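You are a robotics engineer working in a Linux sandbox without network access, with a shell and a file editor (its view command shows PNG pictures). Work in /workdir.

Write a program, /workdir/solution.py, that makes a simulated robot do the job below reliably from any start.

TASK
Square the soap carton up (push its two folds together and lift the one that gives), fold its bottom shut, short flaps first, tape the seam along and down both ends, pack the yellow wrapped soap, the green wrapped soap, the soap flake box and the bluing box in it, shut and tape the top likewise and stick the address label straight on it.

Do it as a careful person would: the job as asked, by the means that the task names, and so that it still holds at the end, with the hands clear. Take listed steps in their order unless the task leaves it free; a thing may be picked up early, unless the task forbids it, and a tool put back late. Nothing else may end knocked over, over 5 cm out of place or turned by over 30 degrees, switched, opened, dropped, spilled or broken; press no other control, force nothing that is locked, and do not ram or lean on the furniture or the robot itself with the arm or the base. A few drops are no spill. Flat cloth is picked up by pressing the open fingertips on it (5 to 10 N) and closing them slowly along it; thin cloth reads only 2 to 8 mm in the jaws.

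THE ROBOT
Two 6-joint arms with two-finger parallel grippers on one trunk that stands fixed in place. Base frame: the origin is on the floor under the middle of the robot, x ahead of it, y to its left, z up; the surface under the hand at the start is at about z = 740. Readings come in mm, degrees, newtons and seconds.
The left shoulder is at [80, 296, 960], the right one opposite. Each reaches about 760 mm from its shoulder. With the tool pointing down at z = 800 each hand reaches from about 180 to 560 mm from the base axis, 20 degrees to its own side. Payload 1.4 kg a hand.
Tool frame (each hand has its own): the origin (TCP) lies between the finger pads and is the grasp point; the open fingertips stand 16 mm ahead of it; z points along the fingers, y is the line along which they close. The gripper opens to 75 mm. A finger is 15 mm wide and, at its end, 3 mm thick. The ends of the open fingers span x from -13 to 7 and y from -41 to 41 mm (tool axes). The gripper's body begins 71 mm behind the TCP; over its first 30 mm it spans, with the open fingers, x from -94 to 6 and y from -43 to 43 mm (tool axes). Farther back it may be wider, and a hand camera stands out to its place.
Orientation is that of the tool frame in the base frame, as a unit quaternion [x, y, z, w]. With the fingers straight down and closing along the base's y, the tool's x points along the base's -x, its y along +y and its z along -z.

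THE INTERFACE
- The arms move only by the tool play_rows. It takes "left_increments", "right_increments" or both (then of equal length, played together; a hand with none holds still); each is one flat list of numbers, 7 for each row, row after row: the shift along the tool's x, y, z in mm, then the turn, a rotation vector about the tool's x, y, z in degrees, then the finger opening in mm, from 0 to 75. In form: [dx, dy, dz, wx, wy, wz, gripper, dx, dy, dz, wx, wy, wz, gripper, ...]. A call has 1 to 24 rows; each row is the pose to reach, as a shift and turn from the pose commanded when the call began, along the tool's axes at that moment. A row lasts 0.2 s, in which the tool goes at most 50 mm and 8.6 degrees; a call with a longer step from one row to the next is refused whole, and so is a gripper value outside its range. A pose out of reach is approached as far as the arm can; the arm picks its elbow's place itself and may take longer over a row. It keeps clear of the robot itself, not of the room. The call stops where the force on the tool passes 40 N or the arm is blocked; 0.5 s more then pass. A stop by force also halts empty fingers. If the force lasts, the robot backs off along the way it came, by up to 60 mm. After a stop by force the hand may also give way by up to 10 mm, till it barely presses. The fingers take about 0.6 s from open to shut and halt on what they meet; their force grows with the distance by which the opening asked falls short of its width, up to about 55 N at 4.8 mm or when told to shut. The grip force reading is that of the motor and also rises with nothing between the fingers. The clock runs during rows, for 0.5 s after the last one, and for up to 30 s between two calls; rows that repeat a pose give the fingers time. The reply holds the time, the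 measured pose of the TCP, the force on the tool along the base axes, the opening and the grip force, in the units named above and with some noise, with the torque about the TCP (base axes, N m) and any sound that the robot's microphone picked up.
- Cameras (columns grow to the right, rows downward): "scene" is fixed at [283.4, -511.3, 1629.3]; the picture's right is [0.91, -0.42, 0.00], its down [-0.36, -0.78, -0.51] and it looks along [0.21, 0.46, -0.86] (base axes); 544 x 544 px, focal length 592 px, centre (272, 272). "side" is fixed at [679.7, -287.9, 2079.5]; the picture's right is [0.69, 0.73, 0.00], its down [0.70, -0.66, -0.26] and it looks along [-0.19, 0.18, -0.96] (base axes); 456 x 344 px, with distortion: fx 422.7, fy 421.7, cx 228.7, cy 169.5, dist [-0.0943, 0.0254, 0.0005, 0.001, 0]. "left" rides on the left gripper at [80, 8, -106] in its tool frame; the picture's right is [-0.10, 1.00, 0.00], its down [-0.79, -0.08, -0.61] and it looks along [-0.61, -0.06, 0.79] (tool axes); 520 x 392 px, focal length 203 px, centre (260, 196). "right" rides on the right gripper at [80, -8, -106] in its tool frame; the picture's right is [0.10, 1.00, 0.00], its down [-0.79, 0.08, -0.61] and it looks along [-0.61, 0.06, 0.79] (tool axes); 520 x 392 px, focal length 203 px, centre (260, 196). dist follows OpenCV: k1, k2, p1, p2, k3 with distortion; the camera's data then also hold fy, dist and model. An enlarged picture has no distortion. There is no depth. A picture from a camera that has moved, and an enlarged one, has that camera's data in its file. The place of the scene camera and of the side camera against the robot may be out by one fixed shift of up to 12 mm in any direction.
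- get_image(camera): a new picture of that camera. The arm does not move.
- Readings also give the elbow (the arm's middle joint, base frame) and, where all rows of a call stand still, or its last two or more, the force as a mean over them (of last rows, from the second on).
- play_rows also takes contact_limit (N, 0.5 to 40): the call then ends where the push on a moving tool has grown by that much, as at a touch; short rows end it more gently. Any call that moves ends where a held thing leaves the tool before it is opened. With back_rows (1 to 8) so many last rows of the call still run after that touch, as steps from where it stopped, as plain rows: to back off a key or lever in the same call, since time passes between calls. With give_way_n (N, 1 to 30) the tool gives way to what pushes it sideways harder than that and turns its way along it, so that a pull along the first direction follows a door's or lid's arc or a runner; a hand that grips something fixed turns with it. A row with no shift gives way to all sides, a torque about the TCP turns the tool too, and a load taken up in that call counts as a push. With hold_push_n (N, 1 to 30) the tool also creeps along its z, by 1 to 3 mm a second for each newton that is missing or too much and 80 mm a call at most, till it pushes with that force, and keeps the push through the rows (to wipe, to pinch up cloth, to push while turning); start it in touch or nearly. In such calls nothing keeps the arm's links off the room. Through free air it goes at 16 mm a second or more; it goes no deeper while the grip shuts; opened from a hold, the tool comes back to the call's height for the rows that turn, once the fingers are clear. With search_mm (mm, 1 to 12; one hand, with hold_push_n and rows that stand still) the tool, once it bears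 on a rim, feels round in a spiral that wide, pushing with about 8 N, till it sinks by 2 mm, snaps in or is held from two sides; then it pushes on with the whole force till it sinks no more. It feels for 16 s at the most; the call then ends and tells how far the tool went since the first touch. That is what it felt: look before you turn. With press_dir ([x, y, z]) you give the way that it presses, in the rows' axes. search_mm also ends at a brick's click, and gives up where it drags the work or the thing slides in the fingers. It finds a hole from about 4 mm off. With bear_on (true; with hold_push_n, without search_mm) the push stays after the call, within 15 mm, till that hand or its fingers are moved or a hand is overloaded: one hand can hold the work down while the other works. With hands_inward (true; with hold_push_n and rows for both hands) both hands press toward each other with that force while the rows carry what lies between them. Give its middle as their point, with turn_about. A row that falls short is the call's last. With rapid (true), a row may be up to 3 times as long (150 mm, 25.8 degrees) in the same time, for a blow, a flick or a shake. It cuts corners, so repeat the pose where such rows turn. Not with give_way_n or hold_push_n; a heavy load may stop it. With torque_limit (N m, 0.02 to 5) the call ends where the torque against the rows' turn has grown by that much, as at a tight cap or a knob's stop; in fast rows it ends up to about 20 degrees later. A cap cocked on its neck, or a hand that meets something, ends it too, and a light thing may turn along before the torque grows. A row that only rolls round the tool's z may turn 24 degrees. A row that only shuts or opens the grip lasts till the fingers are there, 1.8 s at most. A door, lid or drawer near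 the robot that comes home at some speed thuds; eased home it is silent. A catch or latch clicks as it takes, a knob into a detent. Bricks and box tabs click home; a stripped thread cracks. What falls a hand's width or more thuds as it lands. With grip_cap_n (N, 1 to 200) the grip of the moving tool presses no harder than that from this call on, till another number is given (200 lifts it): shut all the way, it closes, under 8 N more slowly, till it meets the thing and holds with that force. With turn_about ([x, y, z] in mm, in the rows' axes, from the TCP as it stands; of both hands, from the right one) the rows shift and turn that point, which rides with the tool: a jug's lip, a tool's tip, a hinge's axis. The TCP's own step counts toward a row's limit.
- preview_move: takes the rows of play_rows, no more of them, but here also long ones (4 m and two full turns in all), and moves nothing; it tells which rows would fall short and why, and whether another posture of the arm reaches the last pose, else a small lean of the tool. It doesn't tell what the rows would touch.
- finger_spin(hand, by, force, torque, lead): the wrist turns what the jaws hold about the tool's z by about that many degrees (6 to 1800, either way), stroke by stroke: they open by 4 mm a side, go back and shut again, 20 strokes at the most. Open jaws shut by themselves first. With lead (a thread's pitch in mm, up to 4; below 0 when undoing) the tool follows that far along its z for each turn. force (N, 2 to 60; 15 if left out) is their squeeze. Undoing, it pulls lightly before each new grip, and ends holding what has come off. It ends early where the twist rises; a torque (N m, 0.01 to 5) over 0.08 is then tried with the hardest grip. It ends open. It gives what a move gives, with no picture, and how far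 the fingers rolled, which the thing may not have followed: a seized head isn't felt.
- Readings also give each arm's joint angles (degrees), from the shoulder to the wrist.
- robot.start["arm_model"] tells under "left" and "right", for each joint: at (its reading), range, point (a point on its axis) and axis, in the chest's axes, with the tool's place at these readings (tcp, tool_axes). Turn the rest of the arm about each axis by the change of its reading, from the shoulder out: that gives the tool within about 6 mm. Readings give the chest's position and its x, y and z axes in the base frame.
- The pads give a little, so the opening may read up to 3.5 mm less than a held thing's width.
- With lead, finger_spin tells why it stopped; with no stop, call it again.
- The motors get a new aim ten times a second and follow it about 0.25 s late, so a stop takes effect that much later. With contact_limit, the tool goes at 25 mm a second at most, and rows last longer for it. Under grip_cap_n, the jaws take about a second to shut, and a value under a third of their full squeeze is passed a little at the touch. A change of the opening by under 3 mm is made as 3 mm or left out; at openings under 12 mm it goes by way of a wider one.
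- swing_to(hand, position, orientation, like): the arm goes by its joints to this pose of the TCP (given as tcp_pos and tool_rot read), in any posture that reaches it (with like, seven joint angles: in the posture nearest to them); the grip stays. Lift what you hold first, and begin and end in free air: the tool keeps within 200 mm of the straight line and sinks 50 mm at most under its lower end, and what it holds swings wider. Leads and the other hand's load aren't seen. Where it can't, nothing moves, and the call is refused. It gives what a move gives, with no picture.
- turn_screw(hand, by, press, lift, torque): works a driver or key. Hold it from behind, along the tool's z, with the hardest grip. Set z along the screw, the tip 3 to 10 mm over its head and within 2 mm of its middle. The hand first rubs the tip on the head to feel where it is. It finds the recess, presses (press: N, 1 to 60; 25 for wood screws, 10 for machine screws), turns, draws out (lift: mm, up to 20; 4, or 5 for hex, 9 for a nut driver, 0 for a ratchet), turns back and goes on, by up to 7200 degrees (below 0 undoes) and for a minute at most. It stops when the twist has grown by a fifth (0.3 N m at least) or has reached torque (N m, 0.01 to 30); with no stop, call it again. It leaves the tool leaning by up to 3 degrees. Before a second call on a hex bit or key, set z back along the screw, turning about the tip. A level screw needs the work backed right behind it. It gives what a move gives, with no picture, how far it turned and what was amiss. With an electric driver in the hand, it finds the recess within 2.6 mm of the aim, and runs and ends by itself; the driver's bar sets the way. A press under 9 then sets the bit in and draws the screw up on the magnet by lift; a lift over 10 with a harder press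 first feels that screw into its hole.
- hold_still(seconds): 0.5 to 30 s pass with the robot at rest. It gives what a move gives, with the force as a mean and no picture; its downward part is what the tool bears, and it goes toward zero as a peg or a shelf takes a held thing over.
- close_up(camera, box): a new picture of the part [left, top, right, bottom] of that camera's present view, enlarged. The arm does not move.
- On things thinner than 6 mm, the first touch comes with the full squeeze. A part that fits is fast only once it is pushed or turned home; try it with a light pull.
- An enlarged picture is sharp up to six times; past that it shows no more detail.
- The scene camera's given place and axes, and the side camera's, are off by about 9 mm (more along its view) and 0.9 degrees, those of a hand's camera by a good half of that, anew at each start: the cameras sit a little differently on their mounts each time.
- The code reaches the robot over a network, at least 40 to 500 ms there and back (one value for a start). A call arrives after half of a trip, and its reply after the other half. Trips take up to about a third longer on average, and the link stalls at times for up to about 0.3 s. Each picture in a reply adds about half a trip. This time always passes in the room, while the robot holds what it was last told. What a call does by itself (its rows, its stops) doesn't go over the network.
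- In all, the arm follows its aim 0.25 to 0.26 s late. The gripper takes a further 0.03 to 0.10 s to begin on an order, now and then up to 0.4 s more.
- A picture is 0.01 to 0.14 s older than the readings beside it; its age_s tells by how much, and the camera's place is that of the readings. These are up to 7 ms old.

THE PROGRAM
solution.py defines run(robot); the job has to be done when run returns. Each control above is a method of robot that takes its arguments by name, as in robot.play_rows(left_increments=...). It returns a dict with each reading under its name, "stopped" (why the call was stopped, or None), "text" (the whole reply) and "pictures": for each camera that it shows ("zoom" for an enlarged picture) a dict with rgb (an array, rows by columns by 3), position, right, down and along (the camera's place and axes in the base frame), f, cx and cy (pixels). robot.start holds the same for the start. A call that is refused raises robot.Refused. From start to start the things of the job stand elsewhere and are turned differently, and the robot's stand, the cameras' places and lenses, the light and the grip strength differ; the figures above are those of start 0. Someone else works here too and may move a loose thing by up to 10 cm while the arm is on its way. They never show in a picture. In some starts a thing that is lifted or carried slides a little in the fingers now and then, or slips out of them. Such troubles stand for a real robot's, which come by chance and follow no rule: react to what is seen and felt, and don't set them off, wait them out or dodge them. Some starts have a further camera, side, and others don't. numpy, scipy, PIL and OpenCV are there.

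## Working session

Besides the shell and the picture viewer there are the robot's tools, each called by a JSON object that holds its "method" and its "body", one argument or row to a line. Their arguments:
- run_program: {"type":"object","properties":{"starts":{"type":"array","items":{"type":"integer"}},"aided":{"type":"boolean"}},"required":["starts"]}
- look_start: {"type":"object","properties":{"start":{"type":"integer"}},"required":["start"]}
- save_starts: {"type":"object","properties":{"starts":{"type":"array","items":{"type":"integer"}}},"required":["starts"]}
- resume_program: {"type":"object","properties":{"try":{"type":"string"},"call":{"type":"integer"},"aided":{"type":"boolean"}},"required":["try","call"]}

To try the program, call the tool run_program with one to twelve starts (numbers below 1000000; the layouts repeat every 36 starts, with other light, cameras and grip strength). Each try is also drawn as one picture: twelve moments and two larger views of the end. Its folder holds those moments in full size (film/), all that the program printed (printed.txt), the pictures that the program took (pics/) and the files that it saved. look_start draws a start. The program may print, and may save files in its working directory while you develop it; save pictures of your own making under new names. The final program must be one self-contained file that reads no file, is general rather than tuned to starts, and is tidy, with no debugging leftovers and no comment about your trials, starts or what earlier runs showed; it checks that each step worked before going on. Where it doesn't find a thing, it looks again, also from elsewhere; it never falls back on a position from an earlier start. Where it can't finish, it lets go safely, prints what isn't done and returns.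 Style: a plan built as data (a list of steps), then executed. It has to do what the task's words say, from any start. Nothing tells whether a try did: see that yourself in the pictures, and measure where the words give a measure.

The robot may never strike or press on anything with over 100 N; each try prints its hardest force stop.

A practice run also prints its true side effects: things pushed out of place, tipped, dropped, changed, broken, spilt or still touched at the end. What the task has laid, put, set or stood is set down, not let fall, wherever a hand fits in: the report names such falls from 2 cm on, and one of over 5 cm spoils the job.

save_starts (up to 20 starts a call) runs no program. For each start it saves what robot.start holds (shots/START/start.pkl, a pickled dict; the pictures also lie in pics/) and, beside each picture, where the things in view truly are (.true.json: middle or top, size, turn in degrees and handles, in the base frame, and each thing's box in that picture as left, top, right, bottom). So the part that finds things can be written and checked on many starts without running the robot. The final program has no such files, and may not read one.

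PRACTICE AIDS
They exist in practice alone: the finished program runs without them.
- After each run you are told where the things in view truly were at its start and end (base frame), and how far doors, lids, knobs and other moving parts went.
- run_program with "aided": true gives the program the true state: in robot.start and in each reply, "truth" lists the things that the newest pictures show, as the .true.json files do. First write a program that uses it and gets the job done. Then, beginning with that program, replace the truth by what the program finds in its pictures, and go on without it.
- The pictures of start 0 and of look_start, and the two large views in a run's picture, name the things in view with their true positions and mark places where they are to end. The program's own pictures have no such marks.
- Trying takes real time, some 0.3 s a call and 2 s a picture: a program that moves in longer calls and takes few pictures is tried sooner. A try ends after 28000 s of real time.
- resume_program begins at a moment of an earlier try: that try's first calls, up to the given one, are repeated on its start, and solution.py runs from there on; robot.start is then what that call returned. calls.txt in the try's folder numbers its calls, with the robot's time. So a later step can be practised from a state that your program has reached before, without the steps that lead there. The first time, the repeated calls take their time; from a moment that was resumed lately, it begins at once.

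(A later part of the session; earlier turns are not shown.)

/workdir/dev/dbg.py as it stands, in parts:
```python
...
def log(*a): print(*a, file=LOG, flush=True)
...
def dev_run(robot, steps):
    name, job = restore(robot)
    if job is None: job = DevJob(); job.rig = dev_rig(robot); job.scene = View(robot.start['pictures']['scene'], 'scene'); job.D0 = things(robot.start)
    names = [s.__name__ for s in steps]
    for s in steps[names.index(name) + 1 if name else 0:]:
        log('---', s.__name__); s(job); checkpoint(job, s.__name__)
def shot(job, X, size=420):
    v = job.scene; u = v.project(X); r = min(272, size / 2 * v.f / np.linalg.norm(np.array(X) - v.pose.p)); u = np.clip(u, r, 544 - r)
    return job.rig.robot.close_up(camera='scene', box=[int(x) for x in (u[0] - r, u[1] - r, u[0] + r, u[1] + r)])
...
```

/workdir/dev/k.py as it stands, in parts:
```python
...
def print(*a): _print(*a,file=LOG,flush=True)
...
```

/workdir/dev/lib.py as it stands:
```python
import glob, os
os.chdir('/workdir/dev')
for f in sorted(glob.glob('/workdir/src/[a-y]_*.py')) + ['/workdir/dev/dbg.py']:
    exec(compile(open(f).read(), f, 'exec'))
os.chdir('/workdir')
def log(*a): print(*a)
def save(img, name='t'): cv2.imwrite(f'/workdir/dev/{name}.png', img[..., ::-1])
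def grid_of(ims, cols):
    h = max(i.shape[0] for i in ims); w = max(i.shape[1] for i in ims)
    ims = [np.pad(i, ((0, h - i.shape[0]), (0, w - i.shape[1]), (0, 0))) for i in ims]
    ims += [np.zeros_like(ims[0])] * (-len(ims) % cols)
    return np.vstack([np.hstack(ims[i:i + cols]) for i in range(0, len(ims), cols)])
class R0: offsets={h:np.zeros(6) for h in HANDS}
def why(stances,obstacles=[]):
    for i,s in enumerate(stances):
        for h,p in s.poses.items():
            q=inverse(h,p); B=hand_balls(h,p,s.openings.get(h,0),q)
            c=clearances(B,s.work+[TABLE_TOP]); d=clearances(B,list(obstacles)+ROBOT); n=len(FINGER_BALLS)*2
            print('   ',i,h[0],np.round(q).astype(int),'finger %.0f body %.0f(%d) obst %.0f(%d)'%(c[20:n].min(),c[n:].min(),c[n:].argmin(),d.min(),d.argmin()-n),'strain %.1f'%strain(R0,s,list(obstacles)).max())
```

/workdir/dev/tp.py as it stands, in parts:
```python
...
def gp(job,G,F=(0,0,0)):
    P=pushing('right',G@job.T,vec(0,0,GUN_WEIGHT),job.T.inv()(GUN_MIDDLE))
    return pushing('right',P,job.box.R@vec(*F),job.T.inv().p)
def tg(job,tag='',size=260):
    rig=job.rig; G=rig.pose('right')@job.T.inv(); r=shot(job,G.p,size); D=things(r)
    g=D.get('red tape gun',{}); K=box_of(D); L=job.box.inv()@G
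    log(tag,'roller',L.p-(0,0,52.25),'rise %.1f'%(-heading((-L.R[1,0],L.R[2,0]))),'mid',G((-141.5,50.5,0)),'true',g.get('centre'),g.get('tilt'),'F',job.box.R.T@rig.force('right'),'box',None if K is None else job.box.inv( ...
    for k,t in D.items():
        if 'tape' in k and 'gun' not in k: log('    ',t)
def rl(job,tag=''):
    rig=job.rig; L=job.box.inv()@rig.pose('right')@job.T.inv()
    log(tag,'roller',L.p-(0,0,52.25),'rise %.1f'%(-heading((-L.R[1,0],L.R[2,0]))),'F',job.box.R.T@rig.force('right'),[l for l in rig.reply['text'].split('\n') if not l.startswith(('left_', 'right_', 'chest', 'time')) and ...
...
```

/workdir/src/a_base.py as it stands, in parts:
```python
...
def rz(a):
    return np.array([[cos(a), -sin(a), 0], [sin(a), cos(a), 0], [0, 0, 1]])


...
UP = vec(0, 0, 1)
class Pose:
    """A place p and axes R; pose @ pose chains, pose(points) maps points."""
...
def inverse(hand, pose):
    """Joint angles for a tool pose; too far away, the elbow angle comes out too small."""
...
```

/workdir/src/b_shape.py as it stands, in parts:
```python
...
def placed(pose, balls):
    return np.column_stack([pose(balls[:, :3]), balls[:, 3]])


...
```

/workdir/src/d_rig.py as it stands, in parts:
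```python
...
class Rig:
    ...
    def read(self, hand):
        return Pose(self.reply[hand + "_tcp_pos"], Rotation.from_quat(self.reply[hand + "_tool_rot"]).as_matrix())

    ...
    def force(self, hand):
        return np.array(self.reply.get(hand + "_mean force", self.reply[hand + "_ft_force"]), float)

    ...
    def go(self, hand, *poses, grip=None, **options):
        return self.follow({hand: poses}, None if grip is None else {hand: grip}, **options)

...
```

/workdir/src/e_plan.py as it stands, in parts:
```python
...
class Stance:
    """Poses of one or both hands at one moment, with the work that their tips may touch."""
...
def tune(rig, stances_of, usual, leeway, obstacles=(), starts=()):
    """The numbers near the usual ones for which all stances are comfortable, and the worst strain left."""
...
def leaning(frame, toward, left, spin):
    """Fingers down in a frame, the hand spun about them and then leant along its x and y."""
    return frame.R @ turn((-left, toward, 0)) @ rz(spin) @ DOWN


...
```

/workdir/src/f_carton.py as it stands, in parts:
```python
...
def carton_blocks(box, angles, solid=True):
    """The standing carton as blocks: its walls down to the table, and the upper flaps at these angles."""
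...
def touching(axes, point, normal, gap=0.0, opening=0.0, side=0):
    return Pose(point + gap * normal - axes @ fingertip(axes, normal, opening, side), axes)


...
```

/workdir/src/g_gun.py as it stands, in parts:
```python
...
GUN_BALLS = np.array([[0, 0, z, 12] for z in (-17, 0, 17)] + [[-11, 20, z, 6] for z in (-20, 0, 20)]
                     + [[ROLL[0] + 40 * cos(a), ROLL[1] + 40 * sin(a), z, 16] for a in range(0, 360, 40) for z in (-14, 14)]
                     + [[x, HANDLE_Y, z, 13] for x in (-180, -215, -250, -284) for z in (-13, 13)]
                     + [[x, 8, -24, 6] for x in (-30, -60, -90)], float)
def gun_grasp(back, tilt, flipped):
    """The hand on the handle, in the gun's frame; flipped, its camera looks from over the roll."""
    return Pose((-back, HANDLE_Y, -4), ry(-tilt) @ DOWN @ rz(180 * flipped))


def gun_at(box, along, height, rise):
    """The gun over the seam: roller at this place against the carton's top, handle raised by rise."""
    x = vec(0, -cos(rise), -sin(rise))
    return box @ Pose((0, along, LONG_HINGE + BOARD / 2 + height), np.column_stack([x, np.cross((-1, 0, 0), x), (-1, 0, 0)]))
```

View /workdir/dev/t.png

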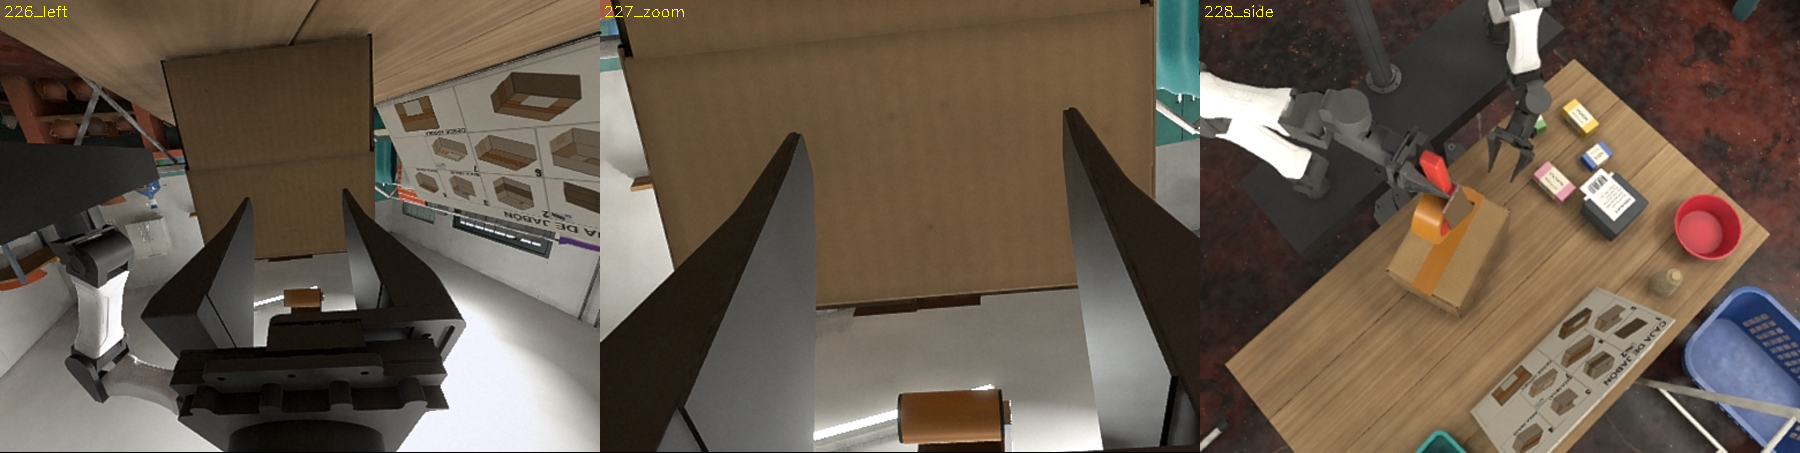

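```bash
cd /workdir
cat > dev/e33.py <<'EOF'
def s_mid(job): pass
def s_probe(job):
    rig=job.rig; box=job.box; A=lambda y,h,r,F=(0,0,0): gp(job,gun_at(box,y,h-3,r),F)
    snap=lambda: 'snap' in rig.reply['text']
    y=10
    for d in (15,28,42):
        rig.go('right',A(y,25,90),A(y+d,25,90),step=12); rl(job,'over %d'%d); y+=d
        rig.go('right',A(y,12,90,(0,0,-5)),step=12,rest=1); rl(job,'down')
    tg(job,'jumps',260)
    for h in (40,60,75,90,105,120):
        rig.go('right',A(y,h,90),step=12); rl(job,'h %d'%h)
        if snap(): break
    rig.go('right',A(-80,40,85),A(-80,16,85),step=25); rl(job,'back')
    for k,F in enumerate((0,1,2,3,4)):
        rig.go('right',A(-80+25*k,12,85,(0,0,-F)),A(-55+25*k,12,85,(0,0,-F)),step=8); rl(job,'F %d'%F)
    rig.go('right',A(25,12,85,(0,0,-4)),step=8); rl(job,'reverse')
    rig.go('right',A(0,12,85,(0,0,-4)),step=8); rl(job,'reverse')
    rig.go('right',A(0,60,110),step=20); tg(job,'end',300)
def run(robot): dev_run(robot,[s_mid,s_probe])
EOF
./mk dev/fl2.py dev/tp.py dev/e33.py
```

```text
16:50:49
```

{"method": "resume_program", "body": {
  "try": "044_start0",
  "call": 148,
  "aided": true
}}

```text
start 0: the program ran to its end; ended at 313 s after 23 calls; force stops 0; side effects: parcel gun is still touched; picture: runs/047_start0/film.png
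truly, at the start (base frame, mm): soap carton middle [400.0, -65.0, 742.0], turned -90.0 degrees; wrapped soap middle [345.0, 318.0, 759.0], turned -5.0 degrees; soap carton inside top [355.0, -65.0, 828.0], turned -90.0 degrees; wrapped soap middle [252.0, 228.0, 759.0], turned -19.0 degrees; soap flake box middle [425.0, 140.0, 759.0], turned 0.0 degrees; bluing box middle [449.0, 272.0, 756.0], turned -96.0 degrees; address label middle [545.0, 195.0, 815.0], turned -90.0 degrees; soap carton left bottom flap middle [310.0, -30.0, 749.0], turned to 0.0 degrees (shut 90.0, open 0.0); soap carton front bottom flap middle [306.0, -65.0, 742.0], turned to 0.0 degrees (shut 90.0, open 0.0); soap carton left wall middle [400.0, -30.0, 749.0], turned to 2.0 degrees (shut 90.0, open 0.0); soap carton left top flap middle [490.0, -30.0, 749.0], turned to 0.0 degrees (shut 90.0, open 0.0); soap carton back bottom flap middle [306.0, -235.0, 752.0], turned to 0.0 degrees (shut 90.0, open 0.0); soap carton front top flap middle [494.0, -65.0, 742.0], turned to 0.0 degrees (shut 90.0, open 0.0); soap carton back wall middle [400.0, -235.0, 752.0], turned to 178.0 degrees (shut 90.0, open 0.0); soap carton right bottom flap middle [310.0, -270.0, 745.0], turned to -0.0 degrees (shut 90.0, open 0.0); label feeder middle [571.0, 195.0, 777.0], turned -90.0 degrees
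truly, at the end (base frame, mm): soap carton middle [311.0, -196.0, 876.0], turned -71.0 degrees; wrapped soap middle [345.0, 318.0, 759.0], turned -5.0 degrees; soap carton inside top [393.0, -167.0, 921.0], turned -71.0 degrees; wrapped soap middle [252.0, 228.0, 759.0], turned -19.0 degrees; soap flake box middle [425.0, 140.0, 759.0], turned 0.0 degrees; bluing box middle [449.0, 272.0, 756.0], turned -96.0 degrees; address label middle [545.0, 195.0, 815.0], turned -90.0 degrees; red tape gun middle [419.0, -262.0, 1098.0], turned 107.0 degrees; soap carton right bottom flap middle [420.0, -243.0, 923.0], turned to 90.0 degrees (shut 90.0, open 0.0); soap carton back bottom flap middle [435.0, -155.0, 927.0], turned to 89.9 degrees (shut 90.0, open 0.0); soap carton front bottom flap middle [351.0, -182.0, 927.0], turned to 90.2 degrees (shut 90.0, open 0.0); soap carton right wall middle [434.0, -283.0, 876.0], turned to 89.1 degrees (shut 90.0, open 0.0); soap carton left bottom flap middle [366.0, -95.0, 923.0], turned to 90.0 degrees (shut 90.0, open 0.0); soap carton back wall middle [475.0, -141.0, 876.0], turned to 90.9 degrees (shut 90.0, open 0.0); soap carton left wall middle [353.0, -54.0, 876.0], turned to 89.1 degrees (shut 90.0, open 0.0); soap carton left top flap middle [353.0, -54.0, 787.0], turned to -0.0 degrees (shut 90.0, open 0.0)
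truly, parts that move: soap carton left bottom flap turns from 90 (shut) to 0 (open) degrees: 0 at the start, 0 to 90.1 on the way, 90 at the end; soap carton front bottom flap turns from 90 (shut) to 0 (open) degrees: 0 at the start, 0 to 90.3 on the way, 90.2 at the end; soap carton left wall turns from 90 (shut) to 0 (open) degrees: 2 at the start, 2 to 89.1 on the way, 89.1 at the end; soap carton left top flap turns from 90 (shut) to 0 (open) degrees: 0 at the start, 0 to 0 on the way, -0 at the end; soap carton back bottom flap turns from 90 (shut) to 0 (open) degrees: 0 at the start, 0 to 90 on the way, 89.9 at the end; soap carton front top flap turns from 90 (shut) to 0 (open) degrees: 0 at the start, 0 to 0.9 on the way, 0.9 at the end; soap carton back wall turns from 90 (shut) to 0 (open) degrees: 178 at the start, 90.9 to 178 on the way, 90.9 at the end; soap carton right bottom flap turns from 90 (shut) to 0 (open) degrees: -0 at the start, -0 to 90.1 on the way, 90 at the end
```

```bash
cd /workdir && ./last 2 700 'zoom' 2
```

```text
16:52:38
runs/047_start0
RESTORED s_mid /workdir/dev/ck/270.20_286_418.pkl 0.5
--- s_probe
over 15 roller [ 5.8 26.3 29.1] rise 90.4 F [ 1.1 -1.5 -4.9] []
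down roller [-0.3 22.8 11.1] rise 89.5 F [ 0.3 -1.9  3.9] ['heard: rip']
over 28 roller [ 2.4 54.2 23.2] rise 90.1 F [-2.  -1.3 -5.2] []
down roller [ 1.2 51.6 10.9] rise 89.5 F [0.5 0.2 5.5] ['heard: rip']
over 42 roller [ 0.9 96.2 23.2] rise 90.2 F [-1.3 -1.7 -4.6] []
down roller [ 2.2 93.8 11.5] rise 89.4 F [1.5 0.  6. ] ['heard: rip']
jumps roller [ 2.2 93.8 11.5] rise 89.4 mid [ 389.3 -125.3 1081.8] true [384.7, -124.7, 1082.0] 91 F [1.5 0.  6. ] box [-0.4 -0.2  0. ] {'bbf': 90.0, 'fbf': 90.2, 'lbf': 90.0, 'rbf': 90.0} ['heard: rip']
h 40 roller [ 5.4 98.  47.5] rise 91.0 F [-2.3 -2.1 -6.2] []
h 60 roller [ 3.2 97.  59.6] rise 90.6 F [-2.8 -1.3 -8.6] []
h 75 roller [ 4.4 96.8 75.5] rise 90.7 F [-1.7  0.1 -7.2] []
h 90 roller [ 3.6 97.1 89.7] rise 90.7 F [-1.4 -0.8 -7.6] []
h 105 roller [  5.   97.3 105.9] rise 90.7 F [-2.  -1.3 -7.9] ['heard: snap']
back roller [  2.  -80.8  14.2] rise 84.9 F [ 3.9 -0.9 -0.4] []
F 0 roller [  3.8 -55.7  14. ] rise 85.0 F [ 2.2 -1.7 -2.1] []
F 1 roller [  2.7 -31.6  12.9] rise 85.0 F [ 1.7 -1.1 -0.8] []
F 2 roller [ 1.3 -5.9 12.4] rise 84.9 F [ 3.3 -2.   1.6] ['heard: rip']
F 3 roller [ 2.7 18.  12.2] rise 84.9 F [-2.2 -3.6  2.5] ['heard: rip']
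F 4 roller [ 2.2 43.9 12.2] rise 84.9 F [-2.7 -1.6 -2.1] ['heard: rip']
reverse roller [ 0.6 30.  11.9] rise 85.9 F [ 2.1  1.4 -0.9] ['heard: rip']
reverse roller [ 1.2  6.7 11.9] rise 86.0 F [1.7 1.3 1.9] ['heard: rip']
end roller [-1.4 -0.5 55.8] rise 110.2 mid [ 433.7 -259.7 1099.4] true [430.0, -261.3, 1098.0] 91 F [-0.7  1.  -3.9] box [ 0.1 -0.1  0. ] {'bbf': 89.9, 'fbf': 90.2, 'lbf': 90.0, 'rbf': 90.0} []
CHECKPOINT s_probe t=312.90
```

View /workdir/dev/t.png

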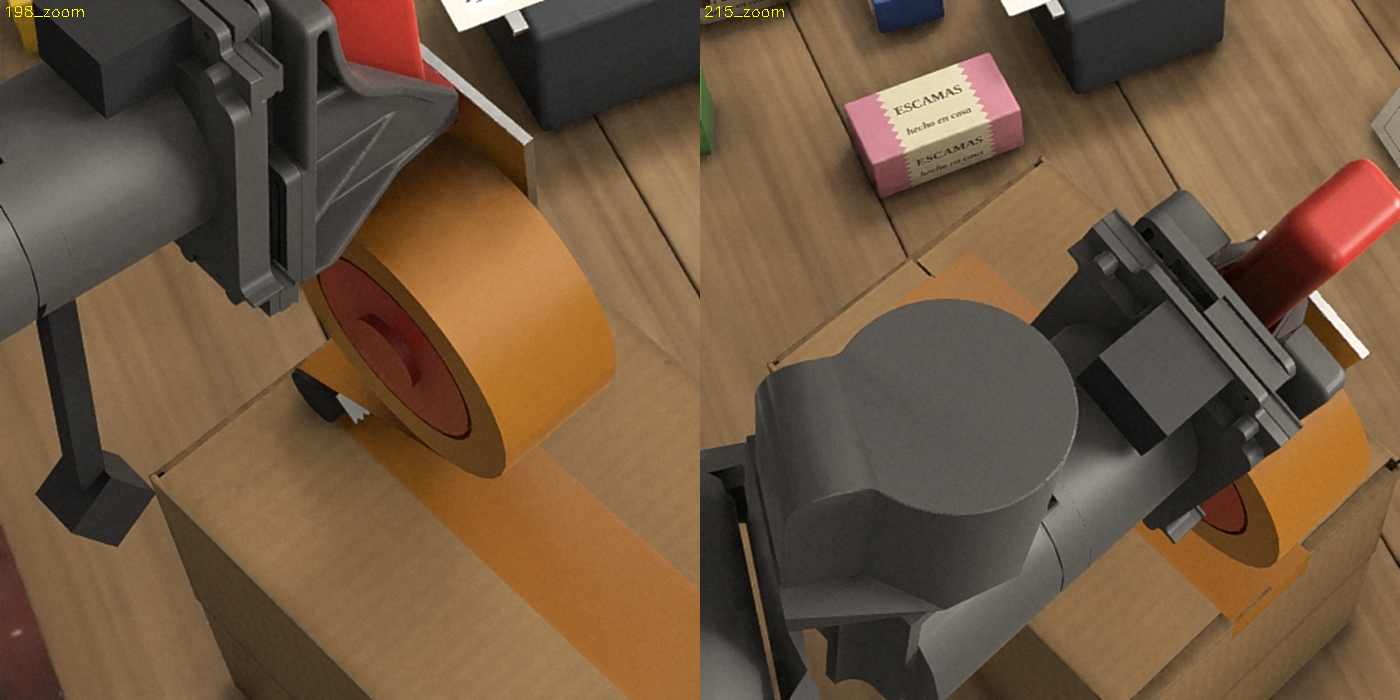

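```bash
cd /workdir
cat > dev/e34.py <<'EOF'
def s_take(job): pass
def s_probe(job):
    rig=job.rig; box=job.box; A=lambda y,h,r,F=(0,0,0): gp(job,gun_at(box,y,h-3,r),F)
    for r,a,b in ((78,7,4),(82,7,18),(86,22,4),(90,13,10),(94,25,25)):
        log('== rise',r,'gaps',a,b)
        rig.go('right',A(-165,-40,r),step=30); rig.go('right',A(-138,-45,r),A(-135,-45,r,(0,4,0)),step=10); rl(job,'wall')
        r=max(r,88)
        rig.go('right',A(-135,-40,r,(0,4,0)),A(-135,-a,r,(0,4,0)),step=10); rl(job,'up')
        rig.go('right',A(-145,-a,r),A(-145,22,r),A(-123.5+b-2,22,r),step=14); rl(job,'over')
        rig.go('right',A(-123.5+b-2,12,r,(0,0,-4)),step=8); rl(job,'down')
        rig.go('right',A(-80,12,r,(0,0,-4)),step=14); rl(job,'on')
        rig.go('right',A(-100,60,r),A(-175,60,r),step=30); rl(job,'off')
        if a==7: shot(job,box((0,-123,40)),150)
    rig.go('right',A(-230,0,88),step=30); shot(job,box((0,-123,40)),150)
def run(robot): dev_run(robot,[s_take,s_probe])
EOF
./mk dev/fl2.py dev/tp.py dev/e34.py
```

```text
16:54:23
```

{"method": "resume_program", "body": {
  "try": "041_start0",
  "call": 120,
  "aided": true
}}

```text
start 0: the program ran to its end; ended at 305 s after 40 calls; force stops 0; side effects: soap carton back bottom is still touched; soap carton front bottom is still touched; parcel gun is still touched; picture: runs/048_start0/film.png
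truly, at the start (base frame, mm): soap carton middle [400.0, -65.0, 742.0], turned -90.0 degrees; wrapped soap middle [345.0, 318.0, 759.0], turned -5.0 degrees; soap carton inside top [355.0, -65.0, 828.0], turned -90.0 degrees; wrapped soap middle [252.0, 228.0, 759.0], turned -19.0 degrees; soap flake box middle [425.0, 140.0, 759.0], turned 0.0 degrees; bluing box middle [449.0, 272.0, 756.0], turned -96.0 degrees; address label middle [545.0, 195.0, 815.0], turned -90.0 degrees; soap carton left bottom flap middle [310.0, -30.0, 749.0], turned to 0.0 degrees (shut 90.0, open 0.0); soap carton front bottom flap middle [306.0, -65.0, 742.0], turned to 0.0 degrees (shut 90.0, open 0.0); soap carton left wall middle [400.0, -30.0, 749.0], turned to 2.0 degrees (shut 90.0, open 0.0); soap carton left top flap middle [490.0, -30.0, 749.0], turned to 0.0 degrees (shut 90.0, open 0.0); soap carton back bottom flap middle [306.0, -235.0, 752.0], turned to 0.0 degrees (shut 90.0, open 0.0); soap carton front top flap middle [494.0, -65.0, 742.0], turned to 0.0 degrees (shut 90.0, open 0.0); soap carton back wall middle [400.0, -235.0, 752.0], turned to 178.0 degrees (shut 90.0, open 0.0); soap carton right bottom flap middle [310.0, -270.0, 745.0], turned to -0.0 degrees (shut 90.0, open 0.0); label feeder middle [571.0, 195.0, 777.0], turned -90.0 degrees
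truly, at the end (base frame, mm): soap carton middle [310.0, -197.0, 876.0], turned -71.0 degrees; wrapped soap middle [345.0, 318.0, 759.0], turned -5.0 degrees; soap carton inside top [392.0, -168.0, 921.0], turned -71.0 degrees; wrapped soap middle [252.0, 228.0, 759.0], turned -19.0 degrees; soap flake box middle [425.0, 140.0, 759.0], turned 0.0 degrees; bluing box middle [449.0, 272.0, 756.0], turned -96.0 degrees; address label middle [545.0, 195.0, 815.0], turned -90.0 degrees; soap carton left bottom flap middle [366.0, -95.0, 923.0], turned to 90.1 degrees (shut 90.0, open 0.0); soap carton left wall middle [352.0, -54.0, 876.0], turned to 89.1 degrees (shut 90.0, open 0.0); red tape gun middle [478.0, -432.0, 1053.0], turned 3.0 degrees; soap carton front bottom flap middle [351.0, -182.0, 927.0], turned to 90.3 degrees (shut 90.0, open 0.0); soap carton back bottom flap middle [434.0, -156.0, 927.0], turned to 90.3 degrees (shut 90.0, open 0.0); soap carton back wall middle [475.0, -141.0, 876.0], turned to 90.9 degrees (shut 90.0, open 0.0); soap carton left top flap middle [352.0, -54.0, 786.0], turned to -0.0 degrees (shut 90.0, open 0.0); soap carton right bottom flap middle [419.0, -243.0, 923.0], turned to 90.1 degrees (shut 90.0, open 0.0); soap carton front top flap middle [311.0, -196.0, 783.0], turned to 1.3 degrees (shut 90.0, open 0.0)
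truly, parts that move: soap carton left bottom flap turns from 90 (shut) to 0 (open) degrees: 0 at the start, 0 to 90.1 on the way, 90.1 at the end; soap carton front bottom flap turns from 90 (shut) to 0 (open) degrees: 0 at the start, 0 to 90.3 on the way, 90.3 at the end; soap carton left wall turns from 90 (shut) to 0 (open) degrees: 2 at the start, 2 to 89.1 on the way, 89.1 at the end; soap carton left top flap turns from 90 (shut) to 0 (open) degrees: 0 at the start, 0 to 0 on the way, -0 at the end; soap carton back bottom flap turns from 90 (shut) to 0 (open) degrees: 0 at the start, 0 to 90.3 on the way, 90.3 at the end; soap carton front top flap turns from 90 (shut) to 0 (open) degrees: 0 at the start, 0 to 1.4 on the way, 1.3 at the end; soap carton back wall turns from 90 (shut) to 0 (open) degrees: 178 at the start, 90.9 to 178 on the way, 90.9 at the end; soap carton right bottom flap turns from 90 (shut) to 0 (open) degrees: -0 at the start, -0 to 90.1 on the way, 90.1 at the end
```

```bash
cd /workdir && ./last 3 600 'zoom' 3
```

```text
16:57:20
runs/048_start0
RESTORED s_take /workdir/dev/ck/228.80_361_463.pkl 1.3
--- s_probe
== rise 78 gaps 7 4
wall roller [   2.7 -133.6  -44.3] rise 78.1 F [ 0.9 -5.3 -4.6] ['heard: rip']
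up roller [   1.5 -133.1   -9.3] rise 87.9 F [ 0.6 -3.7 -6.7] ['heard: rip']
over roller [   4.1 -122.3   24.5] rise 87.7 F [ 3.2 -3.  -1.6] []
down roller [   0.8 -123.1   10.5] rise 88.1 F [-1.1 -1.2  0.1] ['heard: rip']
on roller [  3.4 -91.8  12.1] rise 86.3 F [ 3.3 -2.2  1.5] ['heard: rip']
off roller [   0.6 -174.9   56.4] rise 88.1 F [-2.5  2.9 -8. ] ['heard: snap']
== rise 82 gaps 7 18
wall roller [   1.8 -133.4  -43.5] rise 82.2 F [ 0.6 -5.4 -5.9] ['heard: rip']
up roller [   0.2 -133.1  -11.2] rise 88.1 F [ 0.4 -2.6 -7.6] ['heard: rip']
over roller [   3.3 -107.3   23.8] rise 87.9 F [ 1.5 -2.6 -2.3] []
down roller [   1.2 -105.5   11.8] rise 88.3 F [ 2.4 -0.5  3.6] ['heard: snap, rip']
on roller [  2.  -82.8  12.1] rise 87.7 F [ 2.9 -2.2  1.6] ['heard: rip']
off roller [  -3.8 -173.2   52.4] rise 88.4 F [-3.4  4.1 -8.7] ['heard: snap']
== rise 86 gaps 22 4
wall roller [   2.6 -133.2  -44.6] rise 86.3 F [ 1.5 -6.8 -3.9] ['heard: rip']
up roller [   1.6 -133.1  -24.2] rise 88.0 F [-0.7 -2.9 -6.4] []
over roller [   3.9 -123.3   24.1] rise 87.4 F [ 0.9 -2.6 -3.6] []
down roller [ -10.2 -134.    -9. ] rise 86.6 F [ 0.2 -1.8 -1.4] ['heard: snap, rip']
on roller [ -13.6 -131.5   -9. ] rise 82.0 F [ 2.4 -8.6 -2.3] []
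off roller [  -1.5 -174.3   56.5] rise 87.9 F [ 1.6  0.2 -3. ] []
== rise 90 gaps 13 10
wall roller [   1.4 -133.6  -44.9] rise 90.2 F [ 1.8 -8.2 -3.5] []
up roller [   1.9 -132.7  -16.7] rise 90.3 F [ 1.  -5.4 -7.1] ['heard: rip']
over roller [   4.1 -118.8   25.7] rise 89.4 F [ 2.  -2.4 -2.3] []
down roller [ -10.5 -133.9  -11.6] rise 88.0 F [-0.6 -3.1 -2.9] ['heard: rip']
on roller [ -12.  -131.    -9.4] rise 83.9 F [ 2.5 -8.5 -2.6] ['heard: rip']
off roller [  -3.  -174.2   56.2] rise 90.4 F [-2.5  4.  -7. ] ['heard: rip']
== rise 94 gaps 25 25
wall roller [   1.2 -133.7  -44.7] rise 94.1 F [ 1.8 -6.8 -4.2] []
up roller [   2.8 -133.8  -26.9] rise 93.7 F [-1.3 -3.3 -9.5] ['heard: rip']
over roller [   6.  -102.6   26.1] rise 93.3 F [ 2.4 -2.2 -0.9] []
down roller [  10.8 -104.4   24.7] rise 92.9 F [ 0.1 -0.9  7.3] ['heard: snap, rip']
on roller [ 11.1 -87.5  24.8] rise 92.5 F [ 1.8 -1.3  3.2] ['heard: rip']
off roller [   0.3 -174.5   55.2] rise 94.0 F [-2.2  5.6 -7.4] []
CHECKPOINT s_probe t=304.40
```

View /workdir/dev/t.png

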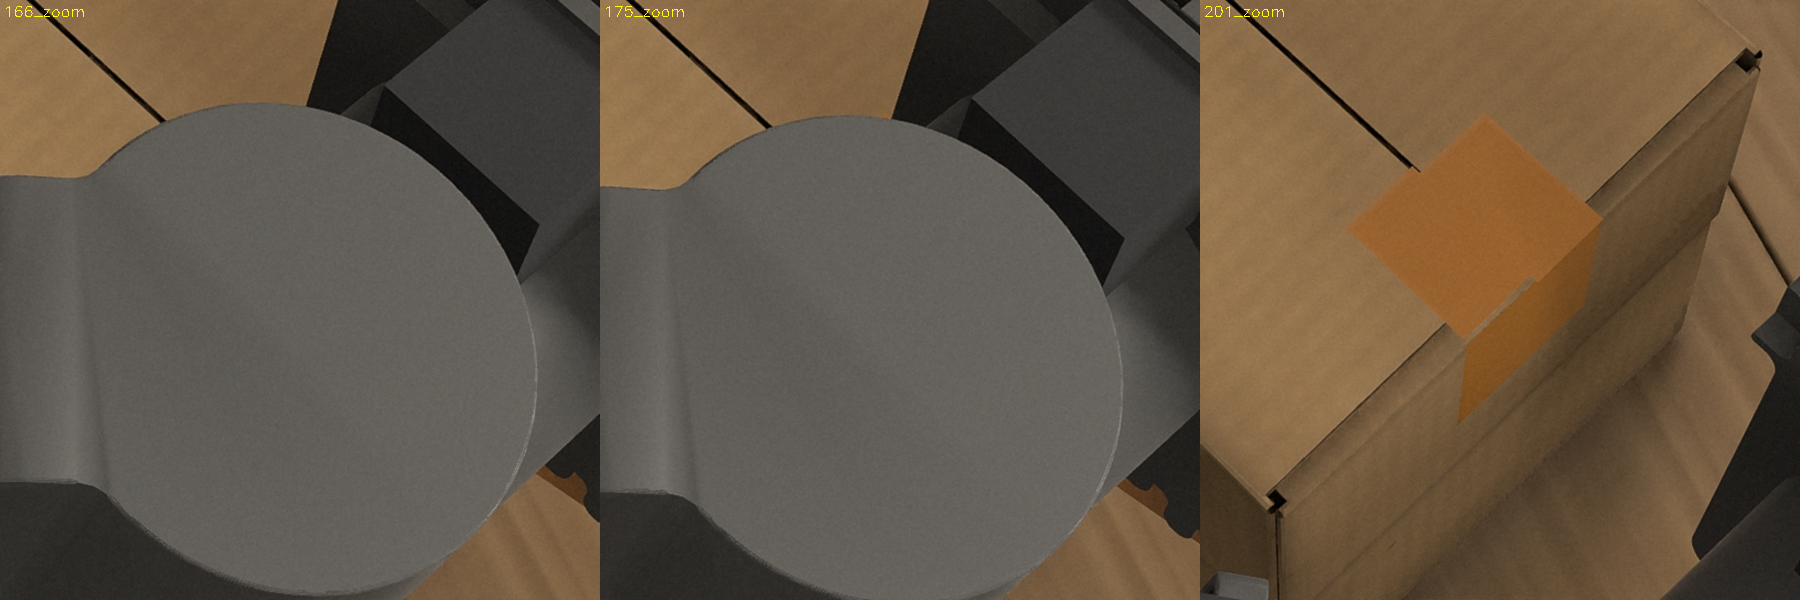

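```bash
cd /workdir
cat > dev/p4.py <<'EOF'
exec(open('/workdir/dev/lib.py').read())
T=gun_grasp(178,10,1)
def corner(box,x,gap=0): return touching(leaning(box,*x[2:5]),box((x[0],x[1],52.25)),UP,gap)
def stances(box,x):
    W=carton_blocks(box,dict(far=90,near=90)); out=[Stance({'left':corner(box,x,25)},W)]
    for y,h,r in ((0,12,90),(50,12,80),(95,12,60),(123,12,44),(137,-8,42),(136,-50,42),(190,20,50)):
        G=gun_at(box,y,h,r); out.append(Stance({'left':corner(box,x),'right':G@T},W,{'right':22},placed(G,GUN_BALLS)))
    return out
for z in (876.5,792.25):
  for cx,cy,yaw in ((400,-170,20),(400,-250,20),(420,-200,10)):
    box=Pose((cx,cy,z),rz(yaw))
    for usual in ((65,90,35,45,-90),(65,60,50,30,180),(65,90,30,50,0),(-65,100,-10,65,-90)):
        x,w=tune(R0,lambda x:stances(box,x),usual,[5,25,25,25,40]); print(z,cx,cy,yaw,x,round(w,1),inverse('left',corner(box,x)))
EOF
python3 dev/p4.py
```

```text
876.5 400 -170 20 [ 66.5 140.8  47.3  58.2 -58.5] 0.6 [ 20.4  53.1  62.5  59.6  15.  -14.4]
876.5 400 -170 20 [ 68.8 145.4  49.4  56.5 277.2] 0.8 [ 20.5  53.8  57.4  71.3  15.  -44.3]
876.5 400 -170 20 [ 66.9 125.9  44.8  54.1  12.2] 0.6 [20.6 53.4 69.1 54.9 19.7 54.6]
876.5 400 -170 20 [-52.8 144.4 -34.5  83.1 -61.5] 45.9 [ 60.4  14.6 158.6 -83.2 103.    6. ]
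876.5 400 -250 20 [  68.   104.2   55.6   48.4 -168.2] 2.6 [  32.9   55.7   51.1   59.7   16.8 -105.2]
876.5 400 -250 20 [ 68.5  92.2  57.2  50.5 188.5] 2.2 [  33.3   55.7   53.7   51.8   14.4 -103.7]
876.5 400 -250 20 [72.5 92.2 32.2 49.3  4. ] 14.6 [32.4 57.3 54.2 39.8 36.1 71.2]
876.5 400 -250 20 [-55.1  98.4 -35.2  88.7 -59.5] 33.7 [ 67.6  34.6 131.1 -81.4 109.1   7. ]
876.5 420 -200 10 [ 66.4 238.3  22.8  55.9 -56.2] 0.0 [ 15.   46.9  62.   66.2  29.7 -28.3]
876.5 420 -200 10 [126.2 268.2  15.2  32.  224.7] 21.1 [  18.3   46.3   49.2   82.5   54.6 -106.4]
876.5 420 -200 10 [ 68.4 162.5  34.3  63.9  29.8] 1.2 [18.7 62.8 53.3 62.5 17.5 59.5]
876.5 420 -200 10 [-54.7 149.3 -26.5  87.4 -73. ] 35.6 [ 45.4  20.6 150.8 -82.8  72.3   0.5]
792.25 400 -170 20 [ 67.6 171.1  51.4  56.1 -27.9] 1.3 [16.9 69.5 58.7 73.3 15.  -7.6]
792.25 400 -170 20 [110.3 115.6  52.7  56.3 225.1] 15.9 [  20.1   69.1   45.4   78.4   13.3 -105.1]
792.25 400 -170 20 [ 68.4 153.9  32.7  57.9  29.9] 1.3 [17.7 48.7 99.5 13.6 24.8 79.3]
792.25 400 -170 20 [ -59.   184.8   17.5   70.5 -175. ] 52.5 [ 44.3  27.1 164.  -79.1  52.5 -84.9]
792.25 400 -250 20 [ 63.9  89.5  47.5  57.7 -71.1] 0.0 [32.8 68.8 53.4 17.5 20.2 10.4]
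792.25 400 -250 20 [ 64.2 140.9  57.2  43.7 208.1] 0.5 [  31.    65.8   48.6   70.5   18.1 -104.3]
792.25 400 -250 20 [ 68.9 101.1  39.5  46.8  -7.7] 2.0 [31.7 71.3 46.2 42.3 30.8 55.5]
792.25 400 -250 20 [-52.  155.6 -28.5  80.6 -72.1] 54.1 [ 66.4  39.8 142.5 -87.7 105.8  -0.3]
792.25 420 -200 10 [ 68.4 167.6  18.5  87.  -60.5] 3.9 [ 18.4  58.  101.2 -65.4  16.4  37.8]
792.25 420 -200 10 [ 83.1 228.6  34.   52.5 238.2] 7.9 [  16.3   58.5   57.2   76.8   28.2 -102.9]
792.25 420 -200 10 [ 68.5 174.4  34.9  63.   11.8] 0.9 [17.8 74.1 48.3 61.1 18.  37.1]
792.25 420 -200 10 [ -53.3  225.6   20.7   78.6 -180.7] 3.5 [ 24.3  38.1 153.5 -76.9  21.3 -99.1]
```

```bash
cd /workdir && cat > dev/p4.py <<'EOF'
exec(open('/workdir/dev/lib.py').read())
import sys
def corner(box,x,gap=0): return touching(leaning(box,*x[1:4]),box((68,105*np.tanh(x[0]/105),52.25)),UP,gap)
def stances(box,x):
    W=carton_blocks(box,dict(far=90,near=90)); out=[]; T=gun_grasp(178,x[4],1)
    for y,h,r in ((40,12,85),(123,12,46),(136,-48,42)):
        G=gun_at(box,y,h,r); out.append(Stance({'left':corner(box,x),'right':G@T},W,{'right':22},placed(G,GUN_BALLS)))
    out.append(Stance({'right':gun_at(box,-136,-48,85)@T},W,{'right':22}))
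    return out
z=float(sys.argv[1])
for yaw in (20,35,50,65):
  for cx,cy in ((400,-120),(400,-220),(460,-120),(460,-220)):
    box=Pose((cx,cy,z),rz(yaw))
    x,w=tune(R0,lambda x:stances(box,x),(70,40,40,-60,10),[60,25,25,40,6],starts=[(70,40,40,10,10)]); print(z,cx,cy,yaw,x,round(w,1),inverse('left',corner(box,x)),inverse('right',gun_at(box,136,-48,42)@gun_grasp(178,x[4],1)),flush=True)
EOF
python3 dev/p4.py 876.5 > /tmp/a & python3 dev/p4.py 792.25 > /tmp/b; wait; cat /tmp/a /tmp/b
```

```text
876.5 400 -120 20 [106.7  51.4  57.1  -6.   10. ] 34.9 [19.2 69.2 42.  80.8 13.5 23.8] [ 76.9  22.4 107.2 -24.5 153.5 -34.8]
876.5 400 -220 20 [ 114.3   48.8   47.5 -148.2   10. ] 1.5 [ 32.8  56.4  45.7  61.   22.9 -84.1] [ 72.8   3.3 131.9 -31.9 149.6 -36.9]
876.5 460 -120 20 [318.5  35.7  68.6 -70.3   9.6] 24.0 [15.6 49.8 68.7 29.5 15.  -9.9] [ 69.2  25.9 103.3 -27.7 145.8 -38.8]
876.5 460 -220 20 [290.6  25.3  47.7  46.   10. ] 14.3 [ 26.7  55.8  55.8  44.5  40.  104. ] [ 63.3   8.2 127.4 -35.1 140.3 -40.3]
876.5 400 -120 35 [ 70.  40.  40. -60.  10.] 0.0 [24.5 42.8 71.  45.4 36.1 10.2] [ 82.5   7.1 128.3 -33.9 144.4 -39. ]
876.5 400 -220 35 [ 70.  40.  40. -60.  10.] 0.0 [34.5 53.5 53.4 40.9 40.6 24.6] [ 79.4 -15.5 149.1 -32.9 141.3 -40. ]
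876.5 460 -120 35 [104.   41.6  46.3 -24.9  10. ] 0.4 [18.4 50.  66.7 42.8 29.9 40.5] [ 72.8   9.9 125.7 -36.2 134.8 -41.8]
876.5 460 -220 35 [137.9  30.1  28.4  32.8  10. ] 1.8 [ 30.8  56.6  45.7  61.6  51.3 104.2] [ 66.2 -10.5 146.3 -37.2 128.3 -43.1]
876.5 400 -120 50 [ 70.  40.  40. -60.  10.] 0.0 [ 26.   25.7 101.1  15.2  44.3  32.5] [ 86.9 -11.5 146.8 -36.  134.  -42. ]
876.5 400 -220 50 [ 70.   40.   40.  -60.   17.9] 0.9 [37.2 35.5 87.2 11.7 51.8 43.7] [ 86.9 -38.  154.6  -8.5 138.9 -35.5]
876.5 460 -120 50 [ 70.  40.  40. -60.  10.] 0.0 [22.8 37.6 81.8 25.4 42.4 28.7] [ 73.8  -8.8 145.2 -38.6 121.  -44.4]
876.5 460 -220 50 [ 70.   40.   40.  -60.   17.7] 0.7 [33.1 47.5 66.1 23.2 49.  39.9] [ 68.1 -33.7 154.4 -17.  120.7 -42.3]
876.5 400 -120 65 [ 70.   40.   40.  -60.   17.6] 0.6 [ 30.5  13.8 120.4  -3.6  57.9  50.6] [ 91.  -34.5 154.4 -15.  128.3 -40. ]
876.5 400 -220 65 [ 70.   40.   40.  -60.   40.5] 3.1 [ 42.4  25.1 105.5  -4.   67.3  59. ] [ 96.5 -42.3 141.4  38.6 144.  -14. ]
876.5 460 -120 65 [ 70.   40.   40.  -60.   17.1] 0.7 [ 26.2  24.2 105.5   2.7  54.7  47.2] [ 72.6 -31.9 154.4 -20.5 110.  -45.1]
876.5 460 -220 65 [ 70.   40.   40.  -60.   21.5] 19.0 [37.4 34.4 90.6  3.1 63.3 55.6] [ 60.3 -62.7 159.1   8.  101.3 -47.2]
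792.25 400 -120 20 [212.4  41.7  64.5 -20.2  10. ] 14.7 [17.  58.2 82.1 22.9 13.8 30. ] [ 76.9  32.8 114.  -41.6 153.5 -34.8]
792.25 400 -220 20 [192.2  35.4  38.2   9.5  10. ] 4.5 [30.  69.1 45.7 56.1 38.5 63.9] [ 72.8  17.9 139.6 -54.3 149.6 -36.9]
792.25 460 -120 20 [272.6  36.7  68.  -16.4  10.8] 15.6 [14.6 65.4 68.2 20.7 14.1 38.3] [ 69.2  36.  108.5 -41.3 146.6 -37.4]
792.25 460 -220 20 [176.8  45.   65.9 -65.1  10. ] 4.0 [25.7 75.3 45.6 11.8 15.2 17.7] [ 63.3  22.  134.4 -56.  140.3 -40.3]
792.25 400 -120 35 [ 70.  40.  40. -60.  10.] 0.0 [24.5 49.1 79.9 30.2 36.1 10.2] [ 82.5  21.  135.5 -55.1 144.4 -39. ]
792.25 400 -220 35 [ 70.   40.   40.  -60.   15.3] 0.4 [34.5 58.3 63.8 25.7 40.6 24.6] [ 79.9   2.3 154.3 -48.6 145.  -34.2]
792.25 460 -120 35 [ 80.7  47.3  45.3 -54.7  10. ] 0.1 [19.6 65.2 55.2 41.8 25.8 11. ] [ 72.8  23.5 132.5 -56.6 134.8 -41.8]
792.25 460 -220 35 [ 74.8  37.8  46.  -59.5  11.5] 0.2 [30.9 66.9 48.7 27.2 39.5 24.4] [ 66.5   8.1 154.1 -62.2 129.7 -42.1]
792.25 400 -120 50 [ 70.   40.   40.  -60.   12.3] 0.2 [ 26.   35.2 108.2  -1.4  44.3  32.5] [ 87.3   6.9 154.1 -59.2 135.9 -40.1]
792.25 400 -220 50 [ 70.   40.   40.  -60.   31.5] 1.3 [37.2 44.  94.  -3.4 51.8 43.7] [ 87.7 -17.4 154.9  -8.8 146.  -18.9]
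792.25 460 -120 50 [ 70.  40.  40. -60.  10.] 0.0 [22.8 45.2 89.3 10.2 42.4 28.7] [ 73.8  10.3 153.8 -66.2 121.  -44.4]
792.25 460 -220 50 [ 70.   40.   40.  -60.   32.3] 1.6 [33.1 54.  74.2  8.7 49.  39.9] [ 72.  -13.9 155.1 -21.8 133.2 -31.6]
792.25 400 -120 65 [ 70.   40.   40.  -60.   30.5] 3.2 [ 30.5  26.3 127.1 -22.8  57.9  50.6] [ 93.5 -14.9 156.1 -20.7 138.  -28.6]
792.25 400 -220 65 [ 70.   40.   40.  -60.   32.8] 25.2 [ 42.4  35.7 111.5 -20.6  67.3  59. ] [ 96.7 -50.2 167.3   8.7 141.7 -23.4]
792.25 460 -120 65 [ 70.   40.   40.  -60.   32.4] 1.7 [ 26.2  34.5 112.  -14.1  54.7  47.2] [ 78.3 -12.6 155.2 -26.4 125.6 -36.8]
792.25 460 -220 65 [ 70.   40.   40.  -60.   41.1] 13.9 [ 37.4  43.4  96.8 -12.1  63.3  55.6] [ 73.2 -39.8 163.2  -0.4 126.2 -34.9]
```

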